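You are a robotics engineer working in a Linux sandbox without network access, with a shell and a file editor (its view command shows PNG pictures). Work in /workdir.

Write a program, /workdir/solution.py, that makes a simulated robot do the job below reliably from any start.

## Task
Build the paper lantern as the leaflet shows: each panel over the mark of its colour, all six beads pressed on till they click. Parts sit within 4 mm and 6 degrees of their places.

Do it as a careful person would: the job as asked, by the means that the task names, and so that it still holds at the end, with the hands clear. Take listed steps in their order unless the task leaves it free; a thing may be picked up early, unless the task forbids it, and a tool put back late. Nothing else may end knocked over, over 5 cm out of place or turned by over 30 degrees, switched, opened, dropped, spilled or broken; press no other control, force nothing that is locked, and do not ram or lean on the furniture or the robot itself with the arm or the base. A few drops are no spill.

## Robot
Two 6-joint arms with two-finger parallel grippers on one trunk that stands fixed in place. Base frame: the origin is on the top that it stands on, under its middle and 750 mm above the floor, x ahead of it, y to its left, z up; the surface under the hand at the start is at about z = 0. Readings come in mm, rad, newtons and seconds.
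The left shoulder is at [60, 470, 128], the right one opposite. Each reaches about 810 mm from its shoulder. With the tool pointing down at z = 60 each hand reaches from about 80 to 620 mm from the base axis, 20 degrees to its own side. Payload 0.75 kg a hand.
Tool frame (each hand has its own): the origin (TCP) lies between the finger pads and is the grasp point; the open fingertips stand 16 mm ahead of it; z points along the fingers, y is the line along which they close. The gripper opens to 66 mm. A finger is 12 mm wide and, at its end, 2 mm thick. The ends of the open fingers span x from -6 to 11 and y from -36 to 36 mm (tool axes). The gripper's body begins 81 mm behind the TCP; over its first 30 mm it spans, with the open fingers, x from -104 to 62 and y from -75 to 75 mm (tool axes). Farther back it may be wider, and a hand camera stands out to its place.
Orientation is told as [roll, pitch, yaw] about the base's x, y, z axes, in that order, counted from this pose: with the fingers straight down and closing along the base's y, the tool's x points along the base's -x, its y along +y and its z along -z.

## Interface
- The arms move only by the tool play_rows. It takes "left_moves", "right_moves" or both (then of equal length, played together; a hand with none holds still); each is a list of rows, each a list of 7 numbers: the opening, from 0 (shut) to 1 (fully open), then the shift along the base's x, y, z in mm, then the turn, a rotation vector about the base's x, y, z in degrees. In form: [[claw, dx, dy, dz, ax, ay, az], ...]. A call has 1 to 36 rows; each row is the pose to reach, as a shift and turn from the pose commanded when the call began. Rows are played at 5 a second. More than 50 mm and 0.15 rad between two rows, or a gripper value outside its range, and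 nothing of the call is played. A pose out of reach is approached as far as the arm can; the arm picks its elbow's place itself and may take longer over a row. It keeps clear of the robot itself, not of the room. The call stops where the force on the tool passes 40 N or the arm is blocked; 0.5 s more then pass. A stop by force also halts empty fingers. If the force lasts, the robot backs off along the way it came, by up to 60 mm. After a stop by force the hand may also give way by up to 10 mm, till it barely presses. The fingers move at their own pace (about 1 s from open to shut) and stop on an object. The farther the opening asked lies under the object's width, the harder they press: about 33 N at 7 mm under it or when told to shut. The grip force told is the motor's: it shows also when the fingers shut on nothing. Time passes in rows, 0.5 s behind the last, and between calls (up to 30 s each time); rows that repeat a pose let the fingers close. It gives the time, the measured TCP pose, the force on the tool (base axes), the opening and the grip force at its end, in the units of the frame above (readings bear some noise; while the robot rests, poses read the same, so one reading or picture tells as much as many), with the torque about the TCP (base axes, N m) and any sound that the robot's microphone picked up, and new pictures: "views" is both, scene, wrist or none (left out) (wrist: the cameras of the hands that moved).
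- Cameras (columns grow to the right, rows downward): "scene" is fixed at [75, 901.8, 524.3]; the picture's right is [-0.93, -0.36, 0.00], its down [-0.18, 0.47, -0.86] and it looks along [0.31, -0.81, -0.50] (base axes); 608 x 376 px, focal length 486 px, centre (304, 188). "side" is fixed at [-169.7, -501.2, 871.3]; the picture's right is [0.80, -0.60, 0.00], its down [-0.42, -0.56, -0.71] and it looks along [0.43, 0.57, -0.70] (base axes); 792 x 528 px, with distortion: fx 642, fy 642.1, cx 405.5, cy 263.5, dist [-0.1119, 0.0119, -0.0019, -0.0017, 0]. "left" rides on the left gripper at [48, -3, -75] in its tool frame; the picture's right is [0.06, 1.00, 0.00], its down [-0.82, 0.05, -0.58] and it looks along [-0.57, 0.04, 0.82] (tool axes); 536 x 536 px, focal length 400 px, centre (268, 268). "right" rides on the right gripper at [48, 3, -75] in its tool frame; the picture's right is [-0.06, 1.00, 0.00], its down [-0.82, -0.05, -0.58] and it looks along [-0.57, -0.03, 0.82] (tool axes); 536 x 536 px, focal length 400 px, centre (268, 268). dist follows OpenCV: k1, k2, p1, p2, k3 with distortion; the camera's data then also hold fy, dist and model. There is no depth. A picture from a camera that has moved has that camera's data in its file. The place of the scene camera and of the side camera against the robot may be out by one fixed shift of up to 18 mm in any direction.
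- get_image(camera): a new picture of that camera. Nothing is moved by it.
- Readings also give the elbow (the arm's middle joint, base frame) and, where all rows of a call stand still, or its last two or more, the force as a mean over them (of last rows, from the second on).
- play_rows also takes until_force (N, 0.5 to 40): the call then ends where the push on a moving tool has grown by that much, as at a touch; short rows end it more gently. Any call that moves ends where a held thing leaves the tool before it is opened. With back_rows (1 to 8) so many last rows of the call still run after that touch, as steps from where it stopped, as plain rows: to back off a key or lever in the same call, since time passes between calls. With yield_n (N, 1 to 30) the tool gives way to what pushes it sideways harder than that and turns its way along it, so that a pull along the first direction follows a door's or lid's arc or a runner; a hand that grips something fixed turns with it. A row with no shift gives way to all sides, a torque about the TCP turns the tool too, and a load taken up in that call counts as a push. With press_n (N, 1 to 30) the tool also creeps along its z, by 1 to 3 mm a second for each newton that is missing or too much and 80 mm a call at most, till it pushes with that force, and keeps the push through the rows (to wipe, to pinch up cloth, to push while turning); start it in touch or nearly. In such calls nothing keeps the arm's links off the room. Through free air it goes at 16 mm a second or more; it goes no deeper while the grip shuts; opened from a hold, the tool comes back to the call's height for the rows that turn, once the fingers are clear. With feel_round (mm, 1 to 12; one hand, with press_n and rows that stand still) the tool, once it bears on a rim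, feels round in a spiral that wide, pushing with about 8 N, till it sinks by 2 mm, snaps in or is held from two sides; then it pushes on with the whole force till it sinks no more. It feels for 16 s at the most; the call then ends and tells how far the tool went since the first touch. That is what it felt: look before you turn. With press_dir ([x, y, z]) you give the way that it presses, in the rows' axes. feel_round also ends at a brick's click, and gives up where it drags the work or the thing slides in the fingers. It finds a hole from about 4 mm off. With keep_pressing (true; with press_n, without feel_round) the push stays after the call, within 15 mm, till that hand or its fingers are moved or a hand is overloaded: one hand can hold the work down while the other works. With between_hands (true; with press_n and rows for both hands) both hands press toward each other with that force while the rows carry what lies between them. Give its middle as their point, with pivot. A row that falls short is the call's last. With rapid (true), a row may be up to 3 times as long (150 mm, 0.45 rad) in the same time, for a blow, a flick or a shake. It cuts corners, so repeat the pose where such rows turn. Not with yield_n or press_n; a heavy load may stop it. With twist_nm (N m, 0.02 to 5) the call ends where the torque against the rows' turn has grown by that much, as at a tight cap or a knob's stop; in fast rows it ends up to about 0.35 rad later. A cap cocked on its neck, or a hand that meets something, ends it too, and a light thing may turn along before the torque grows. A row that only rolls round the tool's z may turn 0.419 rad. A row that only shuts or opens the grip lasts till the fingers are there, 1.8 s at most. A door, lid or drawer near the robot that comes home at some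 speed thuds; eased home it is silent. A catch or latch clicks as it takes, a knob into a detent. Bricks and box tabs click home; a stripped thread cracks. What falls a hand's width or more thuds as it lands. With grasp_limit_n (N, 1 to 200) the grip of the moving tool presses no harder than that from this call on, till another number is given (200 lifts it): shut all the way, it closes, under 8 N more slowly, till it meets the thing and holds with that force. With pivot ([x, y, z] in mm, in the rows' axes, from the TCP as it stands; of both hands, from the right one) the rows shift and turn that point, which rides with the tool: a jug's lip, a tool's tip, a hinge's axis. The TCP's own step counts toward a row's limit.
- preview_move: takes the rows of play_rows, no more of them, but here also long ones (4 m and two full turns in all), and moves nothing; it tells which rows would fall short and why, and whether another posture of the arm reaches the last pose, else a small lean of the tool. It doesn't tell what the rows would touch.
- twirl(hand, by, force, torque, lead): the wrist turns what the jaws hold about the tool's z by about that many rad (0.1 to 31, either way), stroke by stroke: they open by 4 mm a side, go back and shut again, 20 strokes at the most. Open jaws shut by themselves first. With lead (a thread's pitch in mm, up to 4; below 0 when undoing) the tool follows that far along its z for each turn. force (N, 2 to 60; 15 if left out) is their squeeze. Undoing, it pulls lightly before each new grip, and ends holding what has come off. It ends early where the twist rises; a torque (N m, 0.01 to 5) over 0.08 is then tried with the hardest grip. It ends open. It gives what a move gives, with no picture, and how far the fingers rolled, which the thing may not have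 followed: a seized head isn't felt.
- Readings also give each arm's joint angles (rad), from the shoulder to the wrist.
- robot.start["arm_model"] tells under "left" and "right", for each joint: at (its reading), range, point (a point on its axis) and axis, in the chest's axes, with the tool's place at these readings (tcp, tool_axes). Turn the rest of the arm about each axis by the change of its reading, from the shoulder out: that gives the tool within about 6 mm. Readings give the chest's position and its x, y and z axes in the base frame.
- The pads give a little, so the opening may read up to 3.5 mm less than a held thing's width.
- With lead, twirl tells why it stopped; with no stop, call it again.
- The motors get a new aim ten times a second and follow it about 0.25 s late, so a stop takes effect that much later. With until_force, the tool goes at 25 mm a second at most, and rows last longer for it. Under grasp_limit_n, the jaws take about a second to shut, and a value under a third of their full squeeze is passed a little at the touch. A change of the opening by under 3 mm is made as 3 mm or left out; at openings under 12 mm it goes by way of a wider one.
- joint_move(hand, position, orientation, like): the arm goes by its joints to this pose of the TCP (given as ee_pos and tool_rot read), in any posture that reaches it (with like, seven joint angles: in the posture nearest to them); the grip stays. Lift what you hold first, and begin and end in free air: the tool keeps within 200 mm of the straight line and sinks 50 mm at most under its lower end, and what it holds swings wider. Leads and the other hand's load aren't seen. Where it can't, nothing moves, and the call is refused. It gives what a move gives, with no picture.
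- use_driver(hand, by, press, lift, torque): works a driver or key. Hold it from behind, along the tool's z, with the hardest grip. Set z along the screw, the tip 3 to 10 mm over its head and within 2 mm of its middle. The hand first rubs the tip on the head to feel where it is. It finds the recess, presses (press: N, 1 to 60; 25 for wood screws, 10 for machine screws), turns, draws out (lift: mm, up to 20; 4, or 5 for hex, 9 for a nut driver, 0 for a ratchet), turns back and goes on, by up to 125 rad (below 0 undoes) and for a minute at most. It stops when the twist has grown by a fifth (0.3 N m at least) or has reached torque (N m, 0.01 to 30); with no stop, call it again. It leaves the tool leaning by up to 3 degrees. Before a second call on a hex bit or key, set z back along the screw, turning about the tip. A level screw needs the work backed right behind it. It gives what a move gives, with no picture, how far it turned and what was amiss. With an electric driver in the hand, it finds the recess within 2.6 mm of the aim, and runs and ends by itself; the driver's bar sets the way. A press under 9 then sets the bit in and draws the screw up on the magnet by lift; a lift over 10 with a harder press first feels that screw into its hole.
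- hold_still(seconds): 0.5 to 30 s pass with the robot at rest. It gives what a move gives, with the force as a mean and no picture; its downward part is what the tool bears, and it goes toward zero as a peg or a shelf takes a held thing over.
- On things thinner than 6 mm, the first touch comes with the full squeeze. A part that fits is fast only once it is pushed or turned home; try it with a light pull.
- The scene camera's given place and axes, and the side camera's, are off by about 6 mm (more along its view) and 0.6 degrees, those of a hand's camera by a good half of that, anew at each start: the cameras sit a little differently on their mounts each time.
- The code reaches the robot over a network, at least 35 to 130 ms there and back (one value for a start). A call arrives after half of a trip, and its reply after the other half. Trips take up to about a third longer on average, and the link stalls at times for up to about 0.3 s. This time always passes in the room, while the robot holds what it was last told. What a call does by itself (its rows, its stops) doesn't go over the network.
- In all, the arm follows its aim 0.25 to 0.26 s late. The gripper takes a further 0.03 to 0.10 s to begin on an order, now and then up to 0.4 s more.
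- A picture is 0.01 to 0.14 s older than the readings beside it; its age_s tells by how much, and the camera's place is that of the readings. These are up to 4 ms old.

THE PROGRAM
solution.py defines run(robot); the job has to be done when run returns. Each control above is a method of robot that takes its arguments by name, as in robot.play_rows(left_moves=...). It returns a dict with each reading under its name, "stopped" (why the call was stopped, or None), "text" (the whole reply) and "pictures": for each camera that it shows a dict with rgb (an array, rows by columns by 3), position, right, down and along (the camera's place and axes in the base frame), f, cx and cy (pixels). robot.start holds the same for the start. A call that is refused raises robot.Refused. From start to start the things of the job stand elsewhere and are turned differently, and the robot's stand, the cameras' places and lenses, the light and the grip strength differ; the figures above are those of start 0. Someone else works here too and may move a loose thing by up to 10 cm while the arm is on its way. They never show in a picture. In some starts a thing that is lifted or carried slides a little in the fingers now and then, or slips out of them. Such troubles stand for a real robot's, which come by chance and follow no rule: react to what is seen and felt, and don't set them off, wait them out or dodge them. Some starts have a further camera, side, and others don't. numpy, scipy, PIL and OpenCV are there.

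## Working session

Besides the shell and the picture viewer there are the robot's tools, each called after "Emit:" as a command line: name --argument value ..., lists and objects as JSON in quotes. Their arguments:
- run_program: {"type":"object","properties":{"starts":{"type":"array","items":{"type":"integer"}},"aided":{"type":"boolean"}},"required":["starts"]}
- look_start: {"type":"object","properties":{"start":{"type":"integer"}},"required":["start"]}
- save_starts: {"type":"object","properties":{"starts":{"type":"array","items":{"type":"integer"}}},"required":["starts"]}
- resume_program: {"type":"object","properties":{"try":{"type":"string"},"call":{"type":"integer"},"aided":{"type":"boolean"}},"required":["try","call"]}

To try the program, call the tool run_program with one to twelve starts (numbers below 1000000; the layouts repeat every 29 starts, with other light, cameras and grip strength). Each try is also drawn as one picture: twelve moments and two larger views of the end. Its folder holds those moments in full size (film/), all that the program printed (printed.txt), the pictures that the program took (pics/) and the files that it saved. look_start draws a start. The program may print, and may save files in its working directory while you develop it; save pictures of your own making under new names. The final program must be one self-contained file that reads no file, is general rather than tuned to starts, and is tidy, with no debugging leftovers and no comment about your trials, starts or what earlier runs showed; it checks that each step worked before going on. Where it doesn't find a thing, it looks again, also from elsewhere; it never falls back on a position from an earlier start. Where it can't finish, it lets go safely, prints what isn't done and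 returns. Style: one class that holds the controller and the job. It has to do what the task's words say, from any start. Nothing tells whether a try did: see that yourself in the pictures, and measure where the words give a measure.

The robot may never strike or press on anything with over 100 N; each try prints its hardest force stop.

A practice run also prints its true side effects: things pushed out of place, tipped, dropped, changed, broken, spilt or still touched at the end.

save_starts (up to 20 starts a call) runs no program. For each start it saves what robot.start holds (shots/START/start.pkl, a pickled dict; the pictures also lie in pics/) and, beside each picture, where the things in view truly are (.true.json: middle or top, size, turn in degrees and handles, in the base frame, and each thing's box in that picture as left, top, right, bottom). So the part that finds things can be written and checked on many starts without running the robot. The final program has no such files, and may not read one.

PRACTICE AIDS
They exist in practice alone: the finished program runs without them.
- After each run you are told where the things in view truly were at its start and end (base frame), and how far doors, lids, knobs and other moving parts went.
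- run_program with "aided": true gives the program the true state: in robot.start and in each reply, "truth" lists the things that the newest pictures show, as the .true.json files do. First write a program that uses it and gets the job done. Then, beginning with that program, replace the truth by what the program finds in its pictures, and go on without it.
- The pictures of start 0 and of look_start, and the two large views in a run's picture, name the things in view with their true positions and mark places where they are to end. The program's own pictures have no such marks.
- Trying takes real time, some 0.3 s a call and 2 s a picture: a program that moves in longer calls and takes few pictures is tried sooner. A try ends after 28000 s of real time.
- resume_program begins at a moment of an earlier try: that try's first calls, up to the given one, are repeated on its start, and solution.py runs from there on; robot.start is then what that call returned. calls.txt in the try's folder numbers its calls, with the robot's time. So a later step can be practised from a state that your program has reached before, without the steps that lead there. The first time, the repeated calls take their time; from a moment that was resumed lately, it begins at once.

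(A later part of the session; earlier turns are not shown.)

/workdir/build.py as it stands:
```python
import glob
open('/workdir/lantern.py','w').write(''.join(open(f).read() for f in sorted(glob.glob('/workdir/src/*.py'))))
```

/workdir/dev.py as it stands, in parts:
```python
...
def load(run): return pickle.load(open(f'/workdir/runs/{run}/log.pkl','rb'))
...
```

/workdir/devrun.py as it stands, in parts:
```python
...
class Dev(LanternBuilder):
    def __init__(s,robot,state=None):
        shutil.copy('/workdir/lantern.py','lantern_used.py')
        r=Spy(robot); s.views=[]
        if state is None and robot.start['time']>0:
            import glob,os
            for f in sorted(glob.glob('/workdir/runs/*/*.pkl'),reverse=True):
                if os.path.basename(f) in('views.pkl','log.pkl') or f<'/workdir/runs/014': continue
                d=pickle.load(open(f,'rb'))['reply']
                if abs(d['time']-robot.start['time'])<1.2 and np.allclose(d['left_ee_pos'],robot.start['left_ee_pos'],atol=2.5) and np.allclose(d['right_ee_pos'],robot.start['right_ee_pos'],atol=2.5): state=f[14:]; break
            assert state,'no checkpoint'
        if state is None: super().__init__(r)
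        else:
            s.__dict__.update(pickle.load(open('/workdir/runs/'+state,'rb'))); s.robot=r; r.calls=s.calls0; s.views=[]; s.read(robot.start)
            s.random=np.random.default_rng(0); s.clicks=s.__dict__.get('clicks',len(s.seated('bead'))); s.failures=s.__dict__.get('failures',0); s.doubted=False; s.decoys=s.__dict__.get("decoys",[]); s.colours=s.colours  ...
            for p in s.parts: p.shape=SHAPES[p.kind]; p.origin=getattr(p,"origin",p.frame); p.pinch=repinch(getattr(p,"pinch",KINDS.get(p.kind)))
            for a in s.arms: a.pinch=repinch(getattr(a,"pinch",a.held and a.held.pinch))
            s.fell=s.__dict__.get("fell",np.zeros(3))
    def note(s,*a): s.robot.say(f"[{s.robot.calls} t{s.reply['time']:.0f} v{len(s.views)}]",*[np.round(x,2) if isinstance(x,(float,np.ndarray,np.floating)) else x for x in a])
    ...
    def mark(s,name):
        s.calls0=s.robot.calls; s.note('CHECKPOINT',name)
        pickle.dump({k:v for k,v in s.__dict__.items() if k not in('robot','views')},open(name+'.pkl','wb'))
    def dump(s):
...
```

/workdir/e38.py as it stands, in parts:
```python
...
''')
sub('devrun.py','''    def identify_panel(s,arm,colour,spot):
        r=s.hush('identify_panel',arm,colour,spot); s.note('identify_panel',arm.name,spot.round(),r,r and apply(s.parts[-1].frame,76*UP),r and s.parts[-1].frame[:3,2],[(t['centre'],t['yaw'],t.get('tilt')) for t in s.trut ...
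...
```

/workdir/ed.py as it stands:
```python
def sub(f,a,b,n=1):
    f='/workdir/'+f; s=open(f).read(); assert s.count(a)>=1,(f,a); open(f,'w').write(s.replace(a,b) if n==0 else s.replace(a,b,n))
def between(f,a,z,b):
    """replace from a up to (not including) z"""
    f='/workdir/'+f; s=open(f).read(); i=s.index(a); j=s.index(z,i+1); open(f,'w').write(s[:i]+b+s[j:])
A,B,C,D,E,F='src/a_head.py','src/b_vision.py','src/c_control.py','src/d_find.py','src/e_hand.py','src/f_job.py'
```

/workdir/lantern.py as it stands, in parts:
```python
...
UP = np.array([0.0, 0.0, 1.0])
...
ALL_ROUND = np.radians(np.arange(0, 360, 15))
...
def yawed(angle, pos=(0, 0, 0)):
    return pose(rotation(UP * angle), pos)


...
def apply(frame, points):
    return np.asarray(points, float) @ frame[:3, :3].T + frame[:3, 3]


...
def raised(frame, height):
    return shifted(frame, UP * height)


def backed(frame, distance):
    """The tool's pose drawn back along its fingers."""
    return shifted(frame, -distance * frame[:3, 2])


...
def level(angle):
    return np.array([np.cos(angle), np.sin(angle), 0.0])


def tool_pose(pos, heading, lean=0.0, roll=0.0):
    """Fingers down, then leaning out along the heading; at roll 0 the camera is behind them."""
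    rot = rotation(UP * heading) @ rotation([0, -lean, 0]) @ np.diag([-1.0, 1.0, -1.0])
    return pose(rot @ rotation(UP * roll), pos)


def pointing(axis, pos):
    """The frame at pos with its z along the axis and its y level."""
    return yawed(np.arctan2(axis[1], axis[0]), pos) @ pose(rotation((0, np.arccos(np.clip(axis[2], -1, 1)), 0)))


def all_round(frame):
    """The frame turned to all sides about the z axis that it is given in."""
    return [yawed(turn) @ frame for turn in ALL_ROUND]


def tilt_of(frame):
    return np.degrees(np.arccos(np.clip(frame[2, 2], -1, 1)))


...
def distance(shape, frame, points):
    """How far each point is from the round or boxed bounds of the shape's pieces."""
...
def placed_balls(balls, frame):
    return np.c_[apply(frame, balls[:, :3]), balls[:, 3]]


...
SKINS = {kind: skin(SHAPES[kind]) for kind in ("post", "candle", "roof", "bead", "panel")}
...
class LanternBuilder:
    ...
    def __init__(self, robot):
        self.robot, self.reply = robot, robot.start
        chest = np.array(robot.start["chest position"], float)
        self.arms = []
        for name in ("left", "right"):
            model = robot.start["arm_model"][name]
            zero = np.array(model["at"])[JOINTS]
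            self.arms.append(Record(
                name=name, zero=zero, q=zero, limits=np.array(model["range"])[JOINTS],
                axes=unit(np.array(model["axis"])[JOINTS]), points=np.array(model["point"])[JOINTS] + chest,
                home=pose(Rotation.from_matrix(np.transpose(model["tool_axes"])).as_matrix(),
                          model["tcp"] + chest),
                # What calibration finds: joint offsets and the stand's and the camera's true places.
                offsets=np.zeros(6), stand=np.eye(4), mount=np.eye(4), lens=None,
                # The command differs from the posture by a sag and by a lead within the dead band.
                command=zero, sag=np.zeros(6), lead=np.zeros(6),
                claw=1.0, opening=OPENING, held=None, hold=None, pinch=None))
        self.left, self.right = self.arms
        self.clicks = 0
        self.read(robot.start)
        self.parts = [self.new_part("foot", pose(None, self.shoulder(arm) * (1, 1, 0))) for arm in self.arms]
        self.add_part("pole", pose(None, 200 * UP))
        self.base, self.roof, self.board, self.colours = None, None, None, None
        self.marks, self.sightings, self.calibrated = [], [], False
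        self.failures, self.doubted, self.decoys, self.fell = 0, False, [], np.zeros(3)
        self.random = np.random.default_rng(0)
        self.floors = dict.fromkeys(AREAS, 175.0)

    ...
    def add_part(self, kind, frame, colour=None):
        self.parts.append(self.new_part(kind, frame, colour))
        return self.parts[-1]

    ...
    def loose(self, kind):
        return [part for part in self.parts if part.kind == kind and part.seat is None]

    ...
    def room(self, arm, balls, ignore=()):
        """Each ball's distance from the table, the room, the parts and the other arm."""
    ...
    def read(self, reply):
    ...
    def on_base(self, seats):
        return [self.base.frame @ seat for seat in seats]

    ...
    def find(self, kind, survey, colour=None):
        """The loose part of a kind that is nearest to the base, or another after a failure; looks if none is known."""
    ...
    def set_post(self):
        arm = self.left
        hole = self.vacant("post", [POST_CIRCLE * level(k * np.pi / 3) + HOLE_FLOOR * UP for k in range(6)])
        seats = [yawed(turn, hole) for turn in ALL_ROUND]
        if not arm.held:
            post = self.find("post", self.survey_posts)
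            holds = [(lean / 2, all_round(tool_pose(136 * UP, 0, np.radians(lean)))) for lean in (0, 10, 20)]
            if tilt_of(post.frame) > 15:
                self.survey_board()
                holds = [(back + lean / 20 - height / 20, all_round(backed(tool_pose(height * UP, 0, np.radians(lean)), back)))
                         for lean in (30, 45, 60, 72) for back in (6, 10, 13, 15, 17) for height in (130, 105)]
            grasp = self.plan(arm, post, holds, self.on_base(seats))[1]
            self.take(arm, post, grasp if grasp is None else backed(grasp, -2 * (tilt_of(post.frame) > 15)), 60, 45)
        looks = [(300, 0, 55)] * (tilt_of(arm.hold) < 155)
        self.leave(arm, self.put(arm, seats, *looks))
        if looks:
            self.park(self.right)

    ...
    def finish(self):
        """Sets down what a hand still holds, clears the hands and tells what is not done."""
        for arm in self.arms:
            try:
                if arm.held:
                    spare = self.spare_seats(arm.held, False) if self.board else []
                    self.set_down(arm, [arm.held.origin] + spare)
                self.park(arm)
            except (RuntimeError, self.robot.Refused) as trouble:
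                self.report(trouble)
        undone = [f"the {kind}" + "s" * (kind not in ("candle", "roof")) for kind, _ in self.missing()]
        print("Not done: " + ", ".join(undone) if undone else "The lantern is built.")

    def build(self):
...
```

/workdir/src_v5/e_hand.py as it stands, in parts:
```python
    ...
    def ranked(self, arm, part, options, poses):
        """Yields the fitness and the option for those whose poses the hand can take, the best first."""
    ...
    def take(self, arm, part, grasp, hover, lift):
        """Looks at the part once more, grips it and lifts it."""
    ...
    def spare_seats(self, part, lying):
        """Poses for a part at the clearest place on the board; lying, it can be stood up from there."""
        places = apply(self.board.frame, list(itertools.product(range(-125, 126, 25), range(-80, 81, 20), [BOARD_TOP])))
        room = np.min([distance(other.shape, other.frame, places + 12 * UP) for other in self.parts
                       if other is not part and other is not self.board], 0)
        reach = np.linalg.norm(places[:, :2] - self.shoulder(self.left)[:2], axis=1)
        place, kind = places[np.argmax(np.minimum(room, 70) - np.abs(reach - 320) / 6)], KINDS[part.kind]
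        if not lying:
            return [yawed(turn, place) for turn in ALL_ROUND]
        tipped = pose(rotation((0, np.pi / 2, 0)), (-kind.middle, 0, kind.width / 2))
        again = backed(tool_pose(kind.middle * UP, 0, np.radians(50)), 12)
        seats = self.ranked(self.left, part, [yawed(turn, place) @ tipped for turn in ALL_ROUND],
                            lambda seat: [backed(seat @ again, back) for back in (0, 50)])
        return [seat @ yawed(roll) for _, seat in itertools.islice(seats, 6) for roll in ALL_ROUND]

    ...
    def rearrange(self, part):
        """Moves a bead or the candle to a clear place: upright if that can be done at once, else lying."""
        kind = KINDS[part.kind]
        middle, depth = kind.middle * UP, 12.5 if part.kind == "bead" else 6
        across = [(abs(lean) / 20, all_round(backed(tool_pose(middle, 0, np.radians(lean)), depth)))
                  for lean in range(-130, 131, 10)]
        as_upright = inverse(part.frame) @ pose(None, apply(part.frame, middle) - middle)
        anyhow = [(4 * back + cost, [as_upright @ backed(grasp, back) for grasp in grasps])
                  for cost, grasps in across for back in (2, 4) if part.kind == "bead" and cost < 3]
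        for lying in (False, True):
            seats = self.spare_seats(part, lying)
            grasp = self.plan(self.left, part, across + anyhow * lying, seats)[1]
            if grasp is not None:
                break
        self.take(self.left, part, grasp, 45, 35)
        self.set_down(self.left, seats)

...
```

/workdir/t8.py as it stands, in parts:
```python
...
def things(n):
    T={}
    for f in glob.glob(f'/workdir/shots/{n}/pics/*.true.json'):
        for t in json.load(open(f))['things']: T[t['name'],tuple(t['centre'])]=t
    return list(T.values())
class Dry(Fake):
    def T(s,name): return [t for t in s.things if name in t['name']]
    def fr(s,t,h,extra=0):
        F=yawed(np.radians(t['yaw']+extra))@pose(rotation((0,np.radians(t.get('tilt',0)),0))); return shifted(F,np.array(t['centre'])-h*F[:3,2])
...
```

Emit:
run_program --starts '[127,130,131,134]' --aided true

```text
start 127: the program ran to its end; ended at 78 s after 43 calls; force stops 0; side effects: pl post5 is still touched; picture: runs/049_start127/film.png
truly, at the start (base frame, mm): lantern base middle [247.0, 142.0, 20.0], turned 177.0 degrees; bamboo post middle [470.0, 505.0, 90.0], turned -90.0 degrees; bamboo post middle [470.0, 430.0, 90.0], turned -90.0 degrees; bamboo post middle [470.0, 355.0, 90.0], turned -90.0 degrees; bamboo post middle [410.0, 505.0, 90.0], turned -90.0 degrees; bamboo post middle [410.0, 430.0, 90.0], turned -90.0 degrees; bamboo post middle [410.0, 355.0, 90.0], turned -90.0 degrees; battery candle middle [274.0, 492.0, 42.0], turned 176.0 degrees; lantern roof middle [189.0, -114.0, 30.0], turned 5.0 degrees; red lantern panel middle [478.0, -41.0, 84.0], turned -87.0 degrees; yellow lantern panel middle [432.0, -44.0, 84.0], turned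 -87.0 degrees; green lantern panel middle [386.0, -46.0, 84.0], turned -87.0 degrees; red lantern panel middle [436.0, -134.0, 84.0], turned -87.0 degrees; yellow lantern panel middle [390.0, -136.0, 84.0], turned -87.0 degrees; green lantern panel middle [482.0, -131.0, 84.0], turned -87.0 degrees; gold bead middle [373.0, 526.0, 18.0], turned 45.0 degrees
truly, at the end (base frame, mm): lantern base middle [247.0, 142.0, 20.0], turned 177.0 degrees; bamboo post middle [470.0, 506.0, 90.0], turned -90.0 degrees; bamboo post middle [470.0, 431.0, 90.0], turned -90.0 degrees; bamboo post middle [470.0, 356.0, 90.0], turned -90.0 degrees; bamboo post middle [410.0, 506.0, 90.0], turned -90.0 degrees; bamboo post middle [410.0, 431.0, 90.0], turned -90.0 degrees; bamboo post middle [410.0, 357.0, 135.0], turned -91.0 degrees; battery candle middle [274.0, 492.0, 42.0], turned 176.0 degrees; lantern roof middle [189.0, -114.0, 30.0], turned 5.0 degrees; red lantern panel middle [478.0, -41.0, 84.0], turned -87.0 degrees; yellow lantern panel middle [432.0, -44.0, 84.0], turned -87.0 degrees; green lantern panel middle [386.0, -46.0, 84.0], turned -87.0 degrees; red lantern panel middle [436.0, -134.0, 84.0], turned -87.0 degrees; yellow lantern panel middle [390.0, -136.0, 84.0], turned -87.0 degrees; green lantern panel middle [482.0, -131.0, 84.0], turned -87.0 degrees; gold bead middle [373.0, 526.0, 18.0], turned 45.0 degrees
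          ~~~~~~~~~~~~~~~^~~~~~~~~~~~~~~~~~~~~~~~~~~
TypeError: can't multiply sequence by non-int of type 'numpy.bool'

start 130: the program ran to its end; ended at 76 s after 42 calls; force stops 0; side effects: pl post5 is still touched; picture: runs/049_start130/film.png
truly, at the start (base frame, mm): lantern base middle [278.0, 168.0, 20.0], turned -73.0 degrees; bamboo post middle [470.0, 505.0, 90.0], turned -90.0 degrees; bamboo post middle [470.0, 430.0, 90.0], turned -90.0 degrees; bamboo post middle [470.0, 355.0, 90.0], turned -90.0 degrees; bamboo post middle [410.0, 505.0, 90.0], turned -90.0 degrees; bamboo post middle [410.0, 430.0, 90.0], turned -90.0 degrees; bamboo post middle [410.0, 355.0, 90.0], turned -90.0 degrees; battery candle middle [260.0, 502.0, 42.0], turned -111.0 degrees; lantern roof middle [217.0, -110.0, 30.0], turned -80.0 degrees; red lantern panel middle [471.0, -48.0, 84.0], turned -92.0 degrees; yellow lantern panel middle [425.0, -47.0, 84.0], turned -92.0 degrees; green lantern panel middle [379.0, -46.0, 84.0], turned -92.0 degrees; red lantern panel middle [422.0, -137.0, 84.0], turned -92.0 degrees; yellow lantern panel middle [377.0, -136.0, 84.0], turned -92.0 degrees; green lantern panel middle [468.0, -138.0, 84.0], turned -92.0 degrees; gold bead middle [213.0, 396.0, 18.0], turned -112.0 degrees
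truly, at the end (base frame, mm): lantern base middle [278.0, 168.0, 20.0], turned -73.0 degrees; bamboo post middle [470.0, 505.0, 90.0], turned -90.0 degrees; bamboo post middle [470.0, 430.0, 90.0], turned -90.0 degrees; bamboo post middle [470.0, 355.0, 90.0], turned -90.0 degrees; bamboo post middle [410.0, 505.0, 90.0], turned -90.0 degrees; bamboo post middle [410.0, 430.0, 90.0], turned -90.0 degrees; bamboo post middle [410.0, 353.0, 134.0], turned -90.0 degrees; battery candle middle [260.0, 502.0, 42.0], turned -111.0 degrees; lantern roof middle [217.0, -110.0, 30.0], turned -80.0 degrees; red lantern panel middle [471.0, -48.0, 84.0], turned -92.0 degrees; yellow lantern panel middle [425.0, -47.0, 84.0], turned -92.0 degrees; green lantern panel middle [379.0, -46.0, 84.0], turned -92.0 degrees; red lantern panel middle [422.0, -137.0, 84.0], turned -92.0 degrees; yellow lantern panel middle [377.0, -136.0, 84.0], turned -92.0 degrees; green lantern panel middle [468.0, -138.0, 84.0], turned -92.0 degrees; gold bead middle [213.0, 396.0, 18.0], turned -112.0 degrees
          ~~~~~~~~~~~~~~~^~~~~~~~~~~~~~~~~~~~~~~~~~~
TypeError: can't multiply sequence by non-int of type 'numpy.bool'

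start 131: the program ran to its end; ended at 79 s after 43 calls; force stops 0; side effects: pl post5 is still touched; picture: runs/049_start131/film.png
truly, at the start (base frame, mm): lantern base middle [273.0, 176.0, 20.0], turned -92.0 degrees; bamboo post middle [470.0, 505.0, 90.0], turned -90.0 degrees; bamboo post middle [470.0, 430.0, 90.0], turned -90.0 degrees; bamboo post middle [470.0, 355.0, 90.0], turned -90.0 degrees; bamboo post middle [410.0, 505.0, 90.0], turned -90.0 degrees; bamboo post middle [410.0, 430.0, 90.0], turned -90.0 degrees; bamboo post middle [410.0, 355.0, 90.0], turned -90.0 degrees; battery candle middle [206.0, 359.0, 42.0], turned -107.0 degrees; lantern roof middle [231.0, -175.0, 30.0], turned 66.0 degrees; red lantern panel middle [473.0, -77.0, 84.0], turned -98.0 degrees; yellow lantern panel middle [427.0, -71.0, 84.0], turned -98.0 degrees; green lantern panel middle [382.0, -64.0, 84.0], turned -98.0 degrees; red lantern panel middle [415.0, -160.0, 84.0], turned -98.0 degrees; yellow lantern panel middle [369.0, -154.0, 84.0], turned -98.0 degrees; green lantern panel middle [460.0, -166.0, 84.0], turned -98.0 degrees; gold bead middle [389.0, 563.0, 10.0], turned -31.0 degrees
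truly, at the end (base frame, mm): lantern base middle [273.0, 176.0, 20.0], turned -92.0 degrees; bamboo post middle [470.0, 505.0, 90.0], turned -90.0 degrees; bamboo post middle [470.0, 430.0, 90.0], turned -90.0 degrees; bamboo post middle [470.0, 355.0, 90.0], turned -90.0 degrees; bamboo post middle [410.0, 505.0, 90.0], turned -90.0 degrees; bamboo post middle [410.0, 430.0, 90.0], turned -90.0 degrees; bamboo post middle [409.0, 355.0, 135.0], turned -90.0 degrees; battery candle middle [206.0, 359.0, 42.0], turned -107.0 degrees; lantern roof middle [231.0, -175.0, 30.0], turned 66.0 degrees; red lantern panel middle [473.0, -77.0, 84.0], turned -98.0 degrees; yellow lantern panel middle [427.0, -71.0, 84.0], turned -98.0 degrees; green lantern panel middle [382.0, -64.0, 84.0], turned -98.0 degrees; red lantern panel middle [415.0, -160.0, 84.0], turned -98.0 degrees; yellow lantern panel middle [369.0, -154.0, 84.0], turned -98.0 degrees; green lantern panel middle [460.0, -166.0, 84.0], turned -98.0 degrees; gold bead middle [389.0, 563.0, 10.0], turned -31.0 degrees
          ~~~~~~~~~~~~~~~^~~~~~~~~~~~~~~~~~~~~~~~~~~
TypeError: can't multiply sequence by non-int of type 'numpy.bool'

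start 134: the program ran to its end; ended at 77 s after 44 calls; force stops 0; side effects: pl post5 is still touched; picture: runs/049_start134/film.png
truly, at the start (base frame, mm): lantern base middle [240.0, 178.0, 20.0], turned 101.0 degrees; bamboo post middle [464.0, 507.0, 90.0], turned -90.0 degrees; bamboo post middle [463.0, 432.0, 90.0], turned -90.0 degrees; bamboo post middle [463.0, 357.0, 90.0], turned -90.0 degrees; bamboo post middle [404.0, 507.0, 90.0], turned -90.0 degrees; bamboo post middle [403.0, 432.0, 90.0], turned -90.0 degrees; bamboo post middle [403.0, 357.0, 90.0], turned -90.0 degrees; battery candle middle [213.0, 398.0, 42.0], turned 138.0 degrees; lantern roof middle [262.0, -93.0, 30.0], turned 5.0 degrees; red lantern panel middle [489.0, -35.0, 84.0], turned -90.0 degrees; yellow lantern panel middle [443.0, -35.0, 84.0], turned -90.0 degrees; green lantern panel middle [397.0, -35.0, 84.0], turned -90.0 degrees; red lantern panel middle [443.0, -125.0, 84.0], turned -90.0 degrees; yellow lantern panel middle [397.0, -125.0, 84.0], turned -90.0 degrees; green lantern panel middle [489.0, -125.0, 84.0], turned -90.0 degrees; gold bead middle [424.0, 470.0, 18.0], turned 121.0 degrees
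truly, at the end (base frame, mm): lantern base middle [240.0, 178.0, 20.0], turned 101.0 degrees; bamboo post middle [464.0, 507.0, 90.0], turned -90.0 degrees; bamboo post middle [463.0, 432.0, 90.0], turned -90.0 degrees; bamboo post middle [463.0, 357.0, 90.0], turned -90.0 degrees; bamboo post middle [404.0, 507.0, 90.0], turned -90.0 degrees; bamboo post middle [403.0, 432.0, 90.0], turned -90.0 degrees; bamboo post middle [403.0, 359.0, 135.0], turned -91.0 degrees; battery candle middle [213.0, 398.0, 42.0], turned 138.0 degrees; lantern roof middle [262.0, -93.0, 30.0], turned 5.0 degrees; red lantern panel middle [489.0, -35.0, 84.0], turned -90.0 degrees; yellow lantern panel middle [443.0, -35.0, 84.0], turned -90.0 degrees; green lantern panel middle [397.0, -35.0, 84.0], turned -90.0 degrees; red lantern panel middle [443.0, -125.0, 84.0], turned -90.0 degrees; yellow lantern panel middle [397.0, -125.0, 84.0], turned -90.0 degrees; green lantern panel middle [489.0, -125.0, 84.0], turned -90.0 degrees; gold bead middle [424.0, 470.0, 18.0], turned 121.0 degrees
          ~~~~~~~~~~~~~~~^~~~~~~~~~~~~~~~~~~~~~~~~~~
TypeError: can't multiply sequence by non-int of type 'numpy.bool'
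```

```bash
cd /workdir && python3 - <<'E'
from ed import *
sub(F,'looks = [(300, 0, 55)] * (tilt_of(arm.hold) < 155)','looks = [(300, 0, 55)] if tilt_of(arm.hold) < 155 else []')
sub(F,'''            except (RuntimeError, self.robot.Refused) as trouble:''','''            except self.troubles as trouble:''',0)
sub(C,'''        self.robot, self.reply = robot, robot.start
''','''        self.robot, self.reply = robot, robot.start
        self.troubles = (RuntimeError, ValueError, cv2.error, robot.Refused)
''')
sub('devrun.py',"if k not in('robot','views')}","if k not in('robot','views','troubles')}")
sub('devrun.py',"s.fell=s.__dict__.get(\"fell\",np.zeros(3))","s.fell=s.__dict__.get(\"fell\",np.zeros(3)); s.troubles=(RuntimeError,ValueError,cv2.error,robot.Refused)")
E
python3 build.py; cat fake.py; tail -12 t8.py
```

```text
"""kinematic dry run: perfect arm, no pictures (fits return the belief)"""
from dev import *
from lantern import *
import time, traceback
class Fake(LanternBuilder):
    t=0; clicks=0
    def note(s,*a): print('  ',*a)
    def send(s,arm,cmds,**k):
        s.t+=len(cmds)+3; arm.command=cmds[-1]; arm.q=cmds[-1]-arm.sag-arm.lead; arm.opening=max(arm.claw*66,s.width(arm))
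        if arm.held: arm.held.frame=s.tool(arm)@arm.hold
        return True
    def width(s,arm):
        if arm.claw>0: return 0
        tip=apply(s.tool(arm),(0,0,10)); p=min([p for p in s.parts if p.kind in KINDS],key=lambda p:distance(p.shape,p.frame,tip[None])[0]); return (arm.pinch if arm.held else p.pinch).width-1.5
    def settle(s,arm,target,*a,**k):
        q=s.posture(arm,target,arm.q,spare=0.)
        if q is None: raise RuntimeError('settle out of reach')
        arm.lead=np.zeros(6); s.send(arm,[q+arm.sag]*20); return 0
    def look(s,arm): return {'cam':s.camera(arm),'arm':arm,'q':arm.q,'f':400}
    def fit(s,part,views,frame=None,*a,**k): return Record(frame=part.frame if frame is None else frame,share=.8,good=200,looked=200)
    def push(s,*a): s.clicks+=1
    def let_bead_go(s,arm): pass
    def is_shown(s,*a): return True
    def allowed(s,arm,path,op,m=3):
        S=s.shoulder(arm)
        for q in path:
            T=s.tool(arm,q); B=apply(T,[(x,y,z) for x,y,z in [(a*39,b*75,-62) for a in(-1,1) for b in (-1,0,1)]+[(0,b*(op/2+25),14) for b in (-1,0,1)]]); r=np.hypot(*(B[:,:2]-S[:2]).T)
            if (r[B[:,2]<100]<100).any(): return False
        return True
    def identify(s,part):
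        n=len(s.see(s.left,apply(part.frame,9*UP),(150,0,12),(150,-60,42),(150,60,42)))
        if n<3: print('only',n,'views')
        return True
    def report(s,t): print('TROUBLE',t,' < '.join(reversed([l.split(' in ')[-1].strip() for l in traceback.format_exc().split('\n') if l.startswith('  File')])))
    def sight_base(s,v): return True
    def take(s,arm,p,g,*a):
        if g is None:
            c=apply(p.frame,9*UP); print('no grasp',p.kind,c.round(),'r',round(np.hypot(c[0]-60,c[1]-470)),p.frame[:3,2].round(2),sorted((round(distance(q.shape,q.frame,c[None])[0]),q.kind) for q in s.parts if q is not p)[:4])
        super().take(arm,p,g,*a)
    def rearrange(s,p): t=tilt_of(p.frame); c=time.process_time(); super().rearrange(p); print('rearranged',p.kind,round(t),'->',round(tilt_of(p.frame)),'cpu %.0f'%(time.process_time()-c))
def fake(run,name='end'):
    b=state(run,name); b.__class__=Fake; del b.note
    for p in b.parts: p.shape=SHAPES[p.kind]; p.pinch=KINDS.get(p.kind)
    for a in b.arms: a.pinch=a.held and a.held.pinch
    b.fell=np.zeros(3); b.clicks=len(b.seated('bead'))
    b.random=np.random.default_rng(0); b.colours=tuple(b.colours)
    return b
def _go(s,arm,target):
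    try: LanternBuilder.go(s,arm,target)
    except RuntimeError:
        q=s.posture(arm,target); print('GO FAIL',arm.name,s.tool(arm)[:3,3],target[:3,3],s.clearances(arm,arm.q),q is not None and s.clearances(arm,q),arm.q,q); raise
Fake.go=_go
        for a,l in zip(s.arms,LENS): a.lens=l
        super().start_up()
BEADS=0
LENS=[a.lens for a in state('025_start0').arms]
if __name__=="__main__":
  pass
for n in map(int,sys.argv[1:]) if __name__=="__main__" else []:
    st=pickle.load(open(f'/workdir/shots/{n}/start.pkl','rb')); b=Dry(Record(start=st,Refused=KeyboardInterrupt)); b.things=things(n); b.n=n
    c=time.process_time(); print('== layout',n,len(b.T('post')),len(b.T('panel')))
    try: b.build()
    except Exception: print(traceback.format_exc()[-600:])
    print('rows/5',b.t//5,'cpu %.0f'%(time.process_time()-c),flush=True)
```

```bash
cd /workdir && cat > t37.py <<'E'
"""dry run: all posts lie at random places"""
from t8 import *
class Lying(Dry):
    def survey_posts(s):
        r=s.rng
        if not s.loose('cup'):
            for t in s.T('post'): s.add_part('cup',s.fr(t,82))
        c=np.mean([t['centre'] for t in s.T('post')],0)
        while True:
            m=np.array([r.uniform(250,480),r.uniform(250,560),0]); on=abs(m[1]-c[1])<110 and m[0]>c[0]-250; m[2]=14 if on else 6
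            ax=level(r.uniform(0,7)); F=pointing(ax,m-82*ax); pts=apply(F,[(0,0,z) for z in range(0,164,10)])
            if min(distance(p.shape,p.frame,pts).min() for p in s.parts if p.kind!='board')<6: F=raised(F,34-m[2])
            if min(distance(p.shape,p.frame,apply(F,[(0,0,z) for z in range(0,164,10)])).min() for p in s.parts)>5.9: break
        s.add_part('post',F); s.floors['left']=85.; print('post at',apply(F,82*UP).round(),ax.round(1),end=' ')
    def survey_board(s):
        if not s.board: super().survey_board()
        s.floors['left']=30.
    def plan(s,arm,part,*a):
        c=time.process_time(); r=super().plan(arm,part,*a); print('score %.1f'%r[0],r[1] is not None and (round(180-tilt_of(r[1])),apply(r[1],16*UP).round(1)),'cpu %.0f'%(time.process_time()-c)); return r
    def missing(s): return [m for m in super().missing() if m[0]=='post']
for n in map(int,sys.argv[1:]):
    st=pickle.load(open(f'/workdir/shots/{n}/start.pkl','rb')); b=Lying(Record(start=st,Refused=KeyboardInterrupt)); b.things=things(n); b.n=n; b.rng=np.random.default_rng(n)
    try: b.build()
    except Exception: print(traceback.format_exc()[-600:])
E
time python3 t37.py 3 11 2>&1 | cut -c1-170
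```

```text
post at [270. 323.  14.] [ 0.8 -0.6  0. ] score -inf False cpu 3
no grasp post [213. 369.  14.] r 183 [ 0.78 -0.62  0.  ] [(6, 'board'), (13, 'candle'), (30, 'bead'), (38, 'bead')]
TROUBLE no room to take the post take < take < set_post < build
post at [384. 279.   6.] [-1.   0.1  0. ] score -inf False cpu 3
no grasp post [456. 271.   6.] r 444 [-0.99  0.11  0.  ] [(49, 'board'), (74, 'cup'), (85, 'cup'), (108, 'base')]
TROUBLE no room to take the post take < take < set_post < build
post at [349. 432.  14.] [ 0.4 -0.9  0. ] score -inf False cpu 3
no grasp post [317. 498.  14.] r 259 [ 0.44 -0.9   0.  ] [(6, 'board'), (53, 'bead'), (65, 'bead'), (82, 'cup')]
TROUBLE no room to take the post take < take < set_post < build
post at [470. 338.  34.] [-0.2 -1.   0. ] score 5.3 (60, array([  7.5,   4.3, 125. ])) cpu 1
post at [410. 341.  34.] [1. 0. 0.] score -inf False cpu 2
no grasp post [337. 340.  34.] r 306 [1.   0.01 0.  ] [(22, 'bead'), (26, 'board'), (44, 'bead'), (64, 'cup')]
TROUBLE no room to take the post take < take < set_post < build
post at [474. 343.  34.] [-0.6  0.8  0. ] score -0.9 (60, array([  8.7,   0. , 125. ])) cpu 2
post at [455. 431.  34.] [-1.  -0.2  0. ] score -2.3 (60, array([  8.4,  -2.2, 100. ])) cpu 2
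post at [428. 259.  34.] [ 0.2 -1.   0. ] score -1.7 (45, array([ 6.8,  1.8, 97.9])) cpu 1
post at [464. 314.  34.] [-0.3 -1.   0. ] score 3.7 (72, array([  9.2,   2.5, 101.9])) cpu 1
post at [319. 480.  14.] [ 0.3 -0.9  0. ] score -14.8 (72, array([  2.9,   0. , 129.1])) cpu 2
The lantern is built.
post at [280. 405.  14.] [-0.5 -0.9  0. ] score -15.2 (72, array([  2.9,   0. , 129.1])) cpu 3
GO FAIL left [254.84 359.72  69.46] [276.45  61.94 185.4 ] [24.54 22.  ] [ 19.   -29.33] [ 0.78 -0.23  2.42 -0.35  1.07 -1.1 ] [ 1.43  0.74  1.03 -1.09  2.05  1.99]
TROUBLE no clear way travel < go < _go < put < set_post < build
GO FAIL left [254.84 359.72 129.46] [276.45  61.94 185.4 ] [56.04 82.  ] [ 19.   -29.33] [ 0.78 -0.35  2.3  -0.31  1.3  -1.19] [ 1.43  0.74  1.03 -1.09  2.05  1.99]
TROUBLE no clear way travel < go < _go < put < set_post < build
GO FAIL left [254.84 359.72 129.46] [276.45  61.94 185.4 ] [56.04 82.  ] [ 19.   -29.33] [ 0.78 -0.35  2.3  -0.31  1.3  -1.19] [ 1.43  0.74  1.03 -1.09  2.05  1.99]
TROUBLE no clear way travel < go < _go < put < set_post < build
GO FAIL left [299.99 400.   359.99] [276.45  61.94 185.4 ] [199.55 273.83] [ 19.   -29.33] [ 0.28 -0.27  1.4   0.    2.01  0.28] [ 1.43  0.74  1.03 -1.09  2.05  1.99]
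TROUBLE no clear way travel < go < _go < put < set_post < build
GO FAIL left [299.99 400.   359.99] [276.45  61.94 185.4 ] [199.55 273.83] [ 19.   -29.33] [ 0.28 -0.27  1.4   0.    2.01  0.28] [ 1.43  0.74  1.03 -1.09  2.05  1.99]
TROUBLE no clear way travel < go < _go < put < set_post < build
GO FAIL left [299.99 400.   359.99] [276.45  61.94 185.4 ] [199.55 273.83] [ 19.   -29.33] [ 0.28 -0.27  1.4   0.    2.01  0.28] [ 1.43  0.74  1.03 -1.09  2.05  1.99]
TROUBLE no clear way travel < go < _go < put < set_post < build
GO FAIL left [299.99 400.   359.99] [276.45  61.94 185.4 ] [199.55 273.83] [ 19.   -29.33] [ 0.28 -0.27  1.4   0.    2.01  0.28] [ 1.43  0.74  1.03 -1.09  2.05  1.99]
TROUBLE no clear way travel < go < _go < put < set_post < build
GO FAIL left [299.99 400.   359.99] [276.45  61.94 185.4 ] [199.55 273.83] [ 19.   -29.33] [ 0.28 -0.27  1.4   0.    2.01  0.28] [ 1.43  0.74  1.03 -1.09  2.05  1.99]
TROUBLE no clear way travel < go < _go < put < set_post < build
Not done: the posts
real	0m54.259s
user	0m43.818s
sys	0m0.172s
```

```bash
cd /workdir && cat > e40.py <<'E'
from ed import *
between(F,'        if not arm.held:\n            post = self.find("post"','        looks = [(300, 0, 55)]','''        if not arm.held:
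            post = self.find("post", self.survey_posts)
            if tilt_of(post.frame) > 15:
                self.take_fallen_post(post, self.on_base(seats))
            else:
                holds = [(lean / 2, all_round(tool_pose(136 * UP, 0, np.radians(lean)))) for lean in (0, 10, 20)]
                self.take(arm, post, self.plan(arm, post, holds, self.on_base(seats))[1], 60, 45)
''')
s=open('src/e_hand.py').read()
s+='''
    def take_fallen_post(self, post, seats):
        """Takes a lying post slantwise and with the fingertips well down, after turning it round if need be."""
        for survey in (self.survey_board, self.survey_roof, self.survey_panels):
            survey()
        holds = [(back + (lean - height) / 20, all_round(backed(tool_pose(height * UP, 0, np.radians(lean)), back)))
                 for lean in (30, 45, 60, 72) for back in (6, 10, 13, 15, 17) for height in (130, 105)]
        for _ in range(2):
            grasp = self.plan(self.left, post, holds, seats)[1]
            if grasp is not None:
                return self.take(self.left, post, backed(grasp, -2), 60, 45)
            self.rearrange(post)
        raise RuntimeError("no room to take the post")
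'''
open('src/e_hand.py','w').write(s)
sub(E,'''        again = backed(tool_pose(kind.middle * UP, 0, np.radians(50)), 12)
        seats = self.ranked(self.left, part, [yawed(turn, place) @ tipped for turn in ALL_ROUND],
                            lambda seat: [backed(seat @ again, back) for back in (0, 50)])
''','''        again = backed(tool_pose(kind.middle * UP, 0, np.radians(50)), 17 if part.kind == "post" else 12)
        seats = [seat for seat in (yawed(turn, place) @ tipped for turn in ALL_ROUND)
                 if self.room(self.left, placed_balls(SKINS[part.kind], seat), (part, self.board)).min() > 4]
        seats = self.ranked(self.left, part, seats, lambda seat: [backed(seat @ again, back) for back in (0, 50)])
''')
sub(E,'''"""Moves a bead or the candle to a clear place: upright if that can be done at once, else lying."""''','''"""Moves a part to a clear place: upright if it can stand and be stood up at once, else lying."""''')
sub(E,'12.5 if part.kind == "bead" else 6','6 if part.kind == "candle" else 12.5')
sub(E,'        for lying in (False, True):\n','        for lying in (part.kind == "post", True):\n')
E
python3 e40.py; python3 build.py; time python3 t37.py 3 11 20 2>&1 | cut -c1-170
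```

```text
post at [270. 323.  14.] [ 0.8 -0.6  0. ] score -inf False cpu 2
score -8.9 (80, array([ 3.4,  0. , 81.4])) cpu 2
rearranged post 90 -> 90 cpu 3
score -14.1 (72, array([  2.9,   0. , 129.1])) cpu 2
post at [384. 279.   6.] [-1.   0.1  0. ] score -inf False cpu 2
score -9.5 (90, array([ 3.5, -0. , 82. ])) cpu 2
rearranged post 90 -> 90 cpu 3
score -14.9 (60, array([  0.9,   0. , 129.5])) cpu 2
post at [349. 432.  14.] [ 0.4 -0.9  0. ] score -inf False cpu 2
score -9.0 (80, array([ 3.4,  0. , 81.4])) cpu 2
rearranged post 90 -> 90 cpu 3
score -14.1 (72, array([  2.9,   0. , 129.1])) cpu 2
post at [470. 338.  34.] [-0.2 -1.   0. ] score 1.7 (72, array([  9.2,   2.5, 126.9])) cpu 1
post at [410. 341.  34.] [1. 0. 0.] score -inf False cpu 2
score -9.3 (90, array([ 3. ,  1.8, 82. ])) cpu 8
rearranged post 90 -> 90 cpu 10
score -14.1 (72, array([  2.5,   1.4, 129.1])) cpu 3
post at [474. 343.  34.] [-0.6  0.8  0. ] score -0.9 (60, array([  8.7,   0. , 125. ])) cpu 2
The lantern is built.
post at [280. 405.  14.] [-0.5 -0.9  0. ] score -15.2 (72, array([  2.9,   0. , 129.1])) cpu 3
post at [257. 296.   6.] [1.  0.2 0. ] score -inf False cpu 2
score -10.2 (80, array([ 3.4,  0. , 81.4])) cpu 2
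rearranged post 90 -> 90 cpu 3
score -9.9 (60, array([  5. ,   1.3, 127. ])) cpu 2
post at [393. 364.  34.] [-0.9 -0.4  0. ] score 4.7 (45, array([  7.1,   0. , 122.9])) cpu 1
post at [402. 335.  34.] [0.6 0.8 0. ] score -0.5 (72, array([  9.2,  -2.5, 126.9])) cpu 2
post at [431. 458.  34.] [-0.9 -0.4  0. ] score -6.5 (72, array([  9.2,   2.5, 126.9])) cpu 4
post at [438. 420.  34.] [0.8 0.6 0. ] score -inf False cpu 2
score -8.5 (90, array([ 3.4, -0.9, 82. ])) cpu 12
rearranged post 90 -> 90 cpu 13
score -9.9 (60, array([  5.2,   0. , 127. ])) cpu 2
The lantern is built.
post at [314. 393.  14.] [0.7 0.8 0. ] score -inf False cpu 1
score -9.1 (80, array([ 3.4,  0. , 81.4])) cpu 3
rearranged post 90 -> 90 cpu 4
score -9.9 (60, array([  5. ,   1.3, 127. ])) cpu 3
post at [370. 377.  14.] [0.9 0.5 0. ] score -inf False cpu 2
score -9.2 (80, array([ 3.4,  0. , 81.4])) cpu 2
rearranged post 90 -> 90 cpu 4
score -9.9 (60, array([  5. ,   1.3, 127. ])) cpu 3
post at [353. 448.  14.] [-0.3  0.9  0. ] score -inf False cpu 2
score -inf False cpu 2
score -inf False cpu 2
no grasp post [376. 379.  14.] r 329 [-0.32  0.95  0.  ] [(6, 'board'), (30, 'cup'), (50, 'cup'), (74, 'bead')]
TROUBLE no room to take the post take < take < rearrange < rearrange < take_fallen_post < set_post < build
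post at [436. 502.  34.] [1. 0. 0.] score -inf False cpu 2
score -9.1 (100, array([ 2.4, -2.4, 82.6])) cpu 14
rearranged post 90 -> 90 cpu 17
score -9.9 (60, array([  4.5,  -2.6, 127. ])) cpu 3
post at [392. 421.  34.] [0.6 0.8 0. ] score -0.6 (72, array([  9.2,  -2.5, 126.9])) cpu 2
post at [412. 440.  34.] [-1.  -0.1  0. ] score 2.4 (72, array([  9.5,   0. , 126.9])) cpu 1
post at [318. 535.  14.] [0.8 0.6 0. ] score -8.7 (60, array([  5.2,   0. , 127. ])) cpu 3
The lantern is built.
real	3m48.763s
user	2m49.742s
sys	0m0.237s
```

Emit:
run_program --starts '[127,130,131]' --aided true

```text
start 127: the program ran to its end; ended at 2220 s after 1412 calls; force stops 0; side effects: none; picture: runs/050_start127/film.png
truly, at the start (base frame, mm): lantern base middle [247.0, 142.0, 20.0], turned 177.0 degrees; bamboo post middle [470.0, 505.0, 90.0], turned -90.0 degrees; bamboo post middle [470.0, 430.0, 90.0], turned -90.0 degrees; bamboo post middle [470.0, 355.0, 90.0], turned -90.0 degrees; bamboo post middle [410.0, 505.0, 90.0], turned -90.0 degrees; bamboo post middle [410.0, 430.0, 90.0], turned -90.0 degrees; bamboo post middle [410.0, 355.0, 90.0], turned -90.0 degrees; battery candle middle [274.0, 492.0, 42.0], turned 176.0 degrees; lantern roof middle [189.0, -114.0, 30.0], turned 5.0 degrees; red lantern panel middle [478.0, -41.0, 84.0], turned -87.0 degrees; yellow lantern panel middle [432.0, -44.0, 84.0], turned -87.0 degrees; green lantern panel middle [386.0, -46.0, 84.0], turned -87.0 degrees; red lantern panel middle [436.0, -134.0, 84.0], turned -87.0 degrees; yellow lantern panel middle [390.0, -136.0, 84.0], turned -87.0 degrees; green lantern panel middle [482.0, -131.0, 84.0], turned -87.0 degrees; gold bead middle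 [373.0, 526.0, 18.0], turned 45.0 degrees
truly, at the end (base frame, mm): lantern base middle [247.0, 142.0, 20.0], turned 177.0 degrees; bamboo post middle [165.0, 147.0, 90.0], turned -158.0 degrees; bamboo post middle [292.0, 210.0, 90.0], turned -141.0 degrees; bamboo post middle [329.0, 137.0, 90.0], turned -141.0 degrees; bamboo post middle [202.0, 73.0, 90.0], turned -155.0 degrees; bamboo post middle [417.0, 486.0, 14.0], turned 135.0 degrees; bamboo post middle [283.0, 69.0, 90.0], turned -140.0 degrees; battery candle middle [274.0, 492.0, 42.0], turned 176.0 degrees; lantern roof middle [189.0, -114.0, 30.0], turned 5.0 degrees; red lantern panel middle [478.0, -41.0, 84.0], turned -87.0 degrees; yellow lantern panel middle [432.0, -44.0, 84.0], turned -87.0 degrees; green lantern panel middle [386.0, -46.0, 84.0], turned -87.0 degrees; red lantern panel middle [436.0, -134.0, 84.0], turned -87.0 degrees; yellow lantern panel middle [390.0, -136.0, 84.0], turned -87.0 degrees; green lantern panel middle [482.0, -131.0, 84.0], turned -87.0 degrees; gold bead middle [373.0, 527.0, 18.0], turned 45.0 degrees
Trouble 85 the post has slipped out of the fingers
Trouble 234 no room to take the post
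Trouble 343 the fingers missed the post
Trouble 453 the post is not where it was
Trouble 575 no room to take the post
Trouble 687 no room to take the post
Trouble 926 no room to take the post
Trouble 1026 no post found
Trouble 1240 no room to take the post
Trouble 1410 no room to take the post
Not done: the posts, the candle

start 130: the program ran to its end; ended at 733 s after 440 calls; force stops 0; side effects: none; picture: runs/050_start130/film.png
truly, at the start (base frame, mm): lantern base middle [278.0, 168.0, 20.0], turned -73.0 degrees; bamboo post middle [470.0, 505.0, 90.0], turned -90.0 degrees; bamboo post middle [470.0, 430.0, 90.0], turned -90.0 degrees; bamboo post middle [470.0, 355.0, 90.0], turned -90.0 degrees; bamboo post middle [410.0, 505.0, 90.0], turned -90.0 degrees; bamboo post middle [410.0, 430.0, 90.0], turned -90.0 degrees; bamboo post middle [410.0, 355.0, 90.0], turned -90.0 degrees; battery candle middle [260.0, 502.0, 42.0], turned -111.0 degrees; lantern roof middle [217.0, -110.0, 30.0], turned -80.0 degrees; red lantern panel middle [471.0, -48.0, 84.0], turned -92.0 degrees; yellow lantern panel middle [425.0, -47.0, 84.0], turned -92.0 degrees; green lantern panel middle [379.0, -46.0, 84.0], turned -92.0 degrees; red lantern panel middle [422.0, -137.0, 84.0], turned -92.0 degrees; yellow lantern panel middle [377.0, -136.0, 84.0], turned -92.0 degrees; green lantern panel middle [468.0, -138.0, 84.0], turned -92.0 degrees; gold bead middle [213.0, 396.0, 18.0], turned -112.0 degrees
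truly, at the end (base frame, mm): lantern base middle [278.0, 168.0, 20.0], turned -73.0 degrees; bamboo post middle [255.0, 247.0, 90.0], turned -124.0 degrees; bamboo post middle [198.0, 187.0, 90.0], turned -144.0 degrees; bamboo post middle [358.0, 149.0, 90.0], turned -119.0 degrees; bamboo post middle [222.0, 109.0, 90.0], turned -149.0 degrees; bamboo post middle [335.0, 228.0, 90.0], turned -58.0 degrees; bamboo post middle [301.0, 90.0, 90.0], turned -134.0 degrees; battery candle middle [279.0, 168.0, 66.0], turned -103.0 degrees; lantern roof middle [217.0, -110.0, 30.0], turned -80.0 degrees; red lantern panel middle [471.0, -48.0, 84.0], turned -92.0 degrees; yellow lantern panel middle [425.0, -47.0, 84.0], turned -92.0 degrees; green lantern panel middle [379.0, -46.0, 84.0], turned -92.0 degrees; red lantern panel middle [422.0, -137.0, 84.0], turned -92.0 degrees; yellow lantern panel middle [377.0, -136.0, 84.0], turned -92.0 degrees; green lantern panel middle [468.0, -138.0, 84.0], turned -92.0 degrees; gold bead middle [217.0, 390.0, 18.0], turned -111.0 degrees
Trouble 77 the post has slipped out of the fingers
Trouble 291 the candle has slipped out of the fingers
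Trouble 309 the candle is not where it was
Trouble 338 the candle is not where it was
The lantern is built.

start 131: the program ran to its end; ended at 682 s after 422 calls; force stops 0; side effects: none; picture: runs/050_start131/film.png
truly, at the start (base frame, mm): lantern base middle [273.0, 176.0, 20.0], turned -92.0 degrees; bamboo post middle [470.0, 505.0, 90.0], turned -90.0 degrees; bamboo post middle [470.0, 430.0, 90.0], turned -90.0 degrees; bamboo post middle [470.0, 355.0, 90.0], turned -90.0 degrees; bamboo post middle [410.0, 505.0, 90.0], turned -90.0 degrees; bamboo post middle [410.0, 430.0, 90.0], turned -90.0 degrees; bamboo post middle [410.0, 355.0, 90.0], turned -90.0 degrees; battery candle middle [206.0, 359.0, 42.0], turned -107.0 degrees; lantern roof middle [231.0, -175.0, 30.0], turned 66.0 degrees; red lantern panel middle [473.0, -77.0, 84.0], turned -98.0 degrees; yellow lantern panel middle [427.0, -71.0, 84.0], turned -98.0 degrees; green lantern panel middle [382.0, -64.0, 84.0], turned -98.0 degrees; red lantern panel middle [415.0, -160.0, 84.0], turned -98.0 degrees; yellow lantern panel middle [369.0, -154.0, 84.0], turned -98.0 degrees; green lantern panel middle [460.0, -166.0, 84.0], turned -98.0 degrees; gold bead middle [389.0, 563.0, 10.0], turned -31.0 degrees
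truly, at the end (base frame, mm): lantern base middle [273.0, 176.0, 20.0], turned -92.0 degrees; bamboo post middle [204.0, 220.0, 90.0], turned -159.0 degrees; bamboo post middle [201.0, 138.0, 90.0], turned -152.0 degrees; bamboo post middle [270.0, 94.0, 90.0], turned -153.0 degrees; bamboo post middle [276.0, 258.0, 90.0], turned -138.0 degrees; bamboo post middle [346.0, 215.0, 90.0], turned -149.0 degrees; bamboo post middle [343.0, 133.0, 90.0], turned -123.0 degrees; battery candle middle [273.0, 176.0, 66.0], turned -93.0 degrees; lantern roof middle [231.0, -175.0, 30.0], turned 66.0 degrees; red lantern panel middle [473.0, -77.0, 84.0], turned -98.0 degrees; yellow lantern panel middle [427.0, -71.0, 84.0], turned -98.0 degrees; green lantern panel middle [382.0, -64.0, 84.0], turned -98.0 degrees; red lantern panel middle [415.0, -160.0, 84.0], turned -98.0 degrees; yellow lantern panel middle [369.0, -154.0, 84.0], turned -98.0 degrees; green lantern panel middle [460.0, -166.0, 84.0], turned -98.0 degrees; gold bead middle [389.0, 563.0, 10.0], turned -31.0 degrees
Trouble 85 the post has slipped out of the fingers
Trouble 202 the post is not where it was
Trouble 302 the candle has slipped out of the fingers
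The lantern is built.
```

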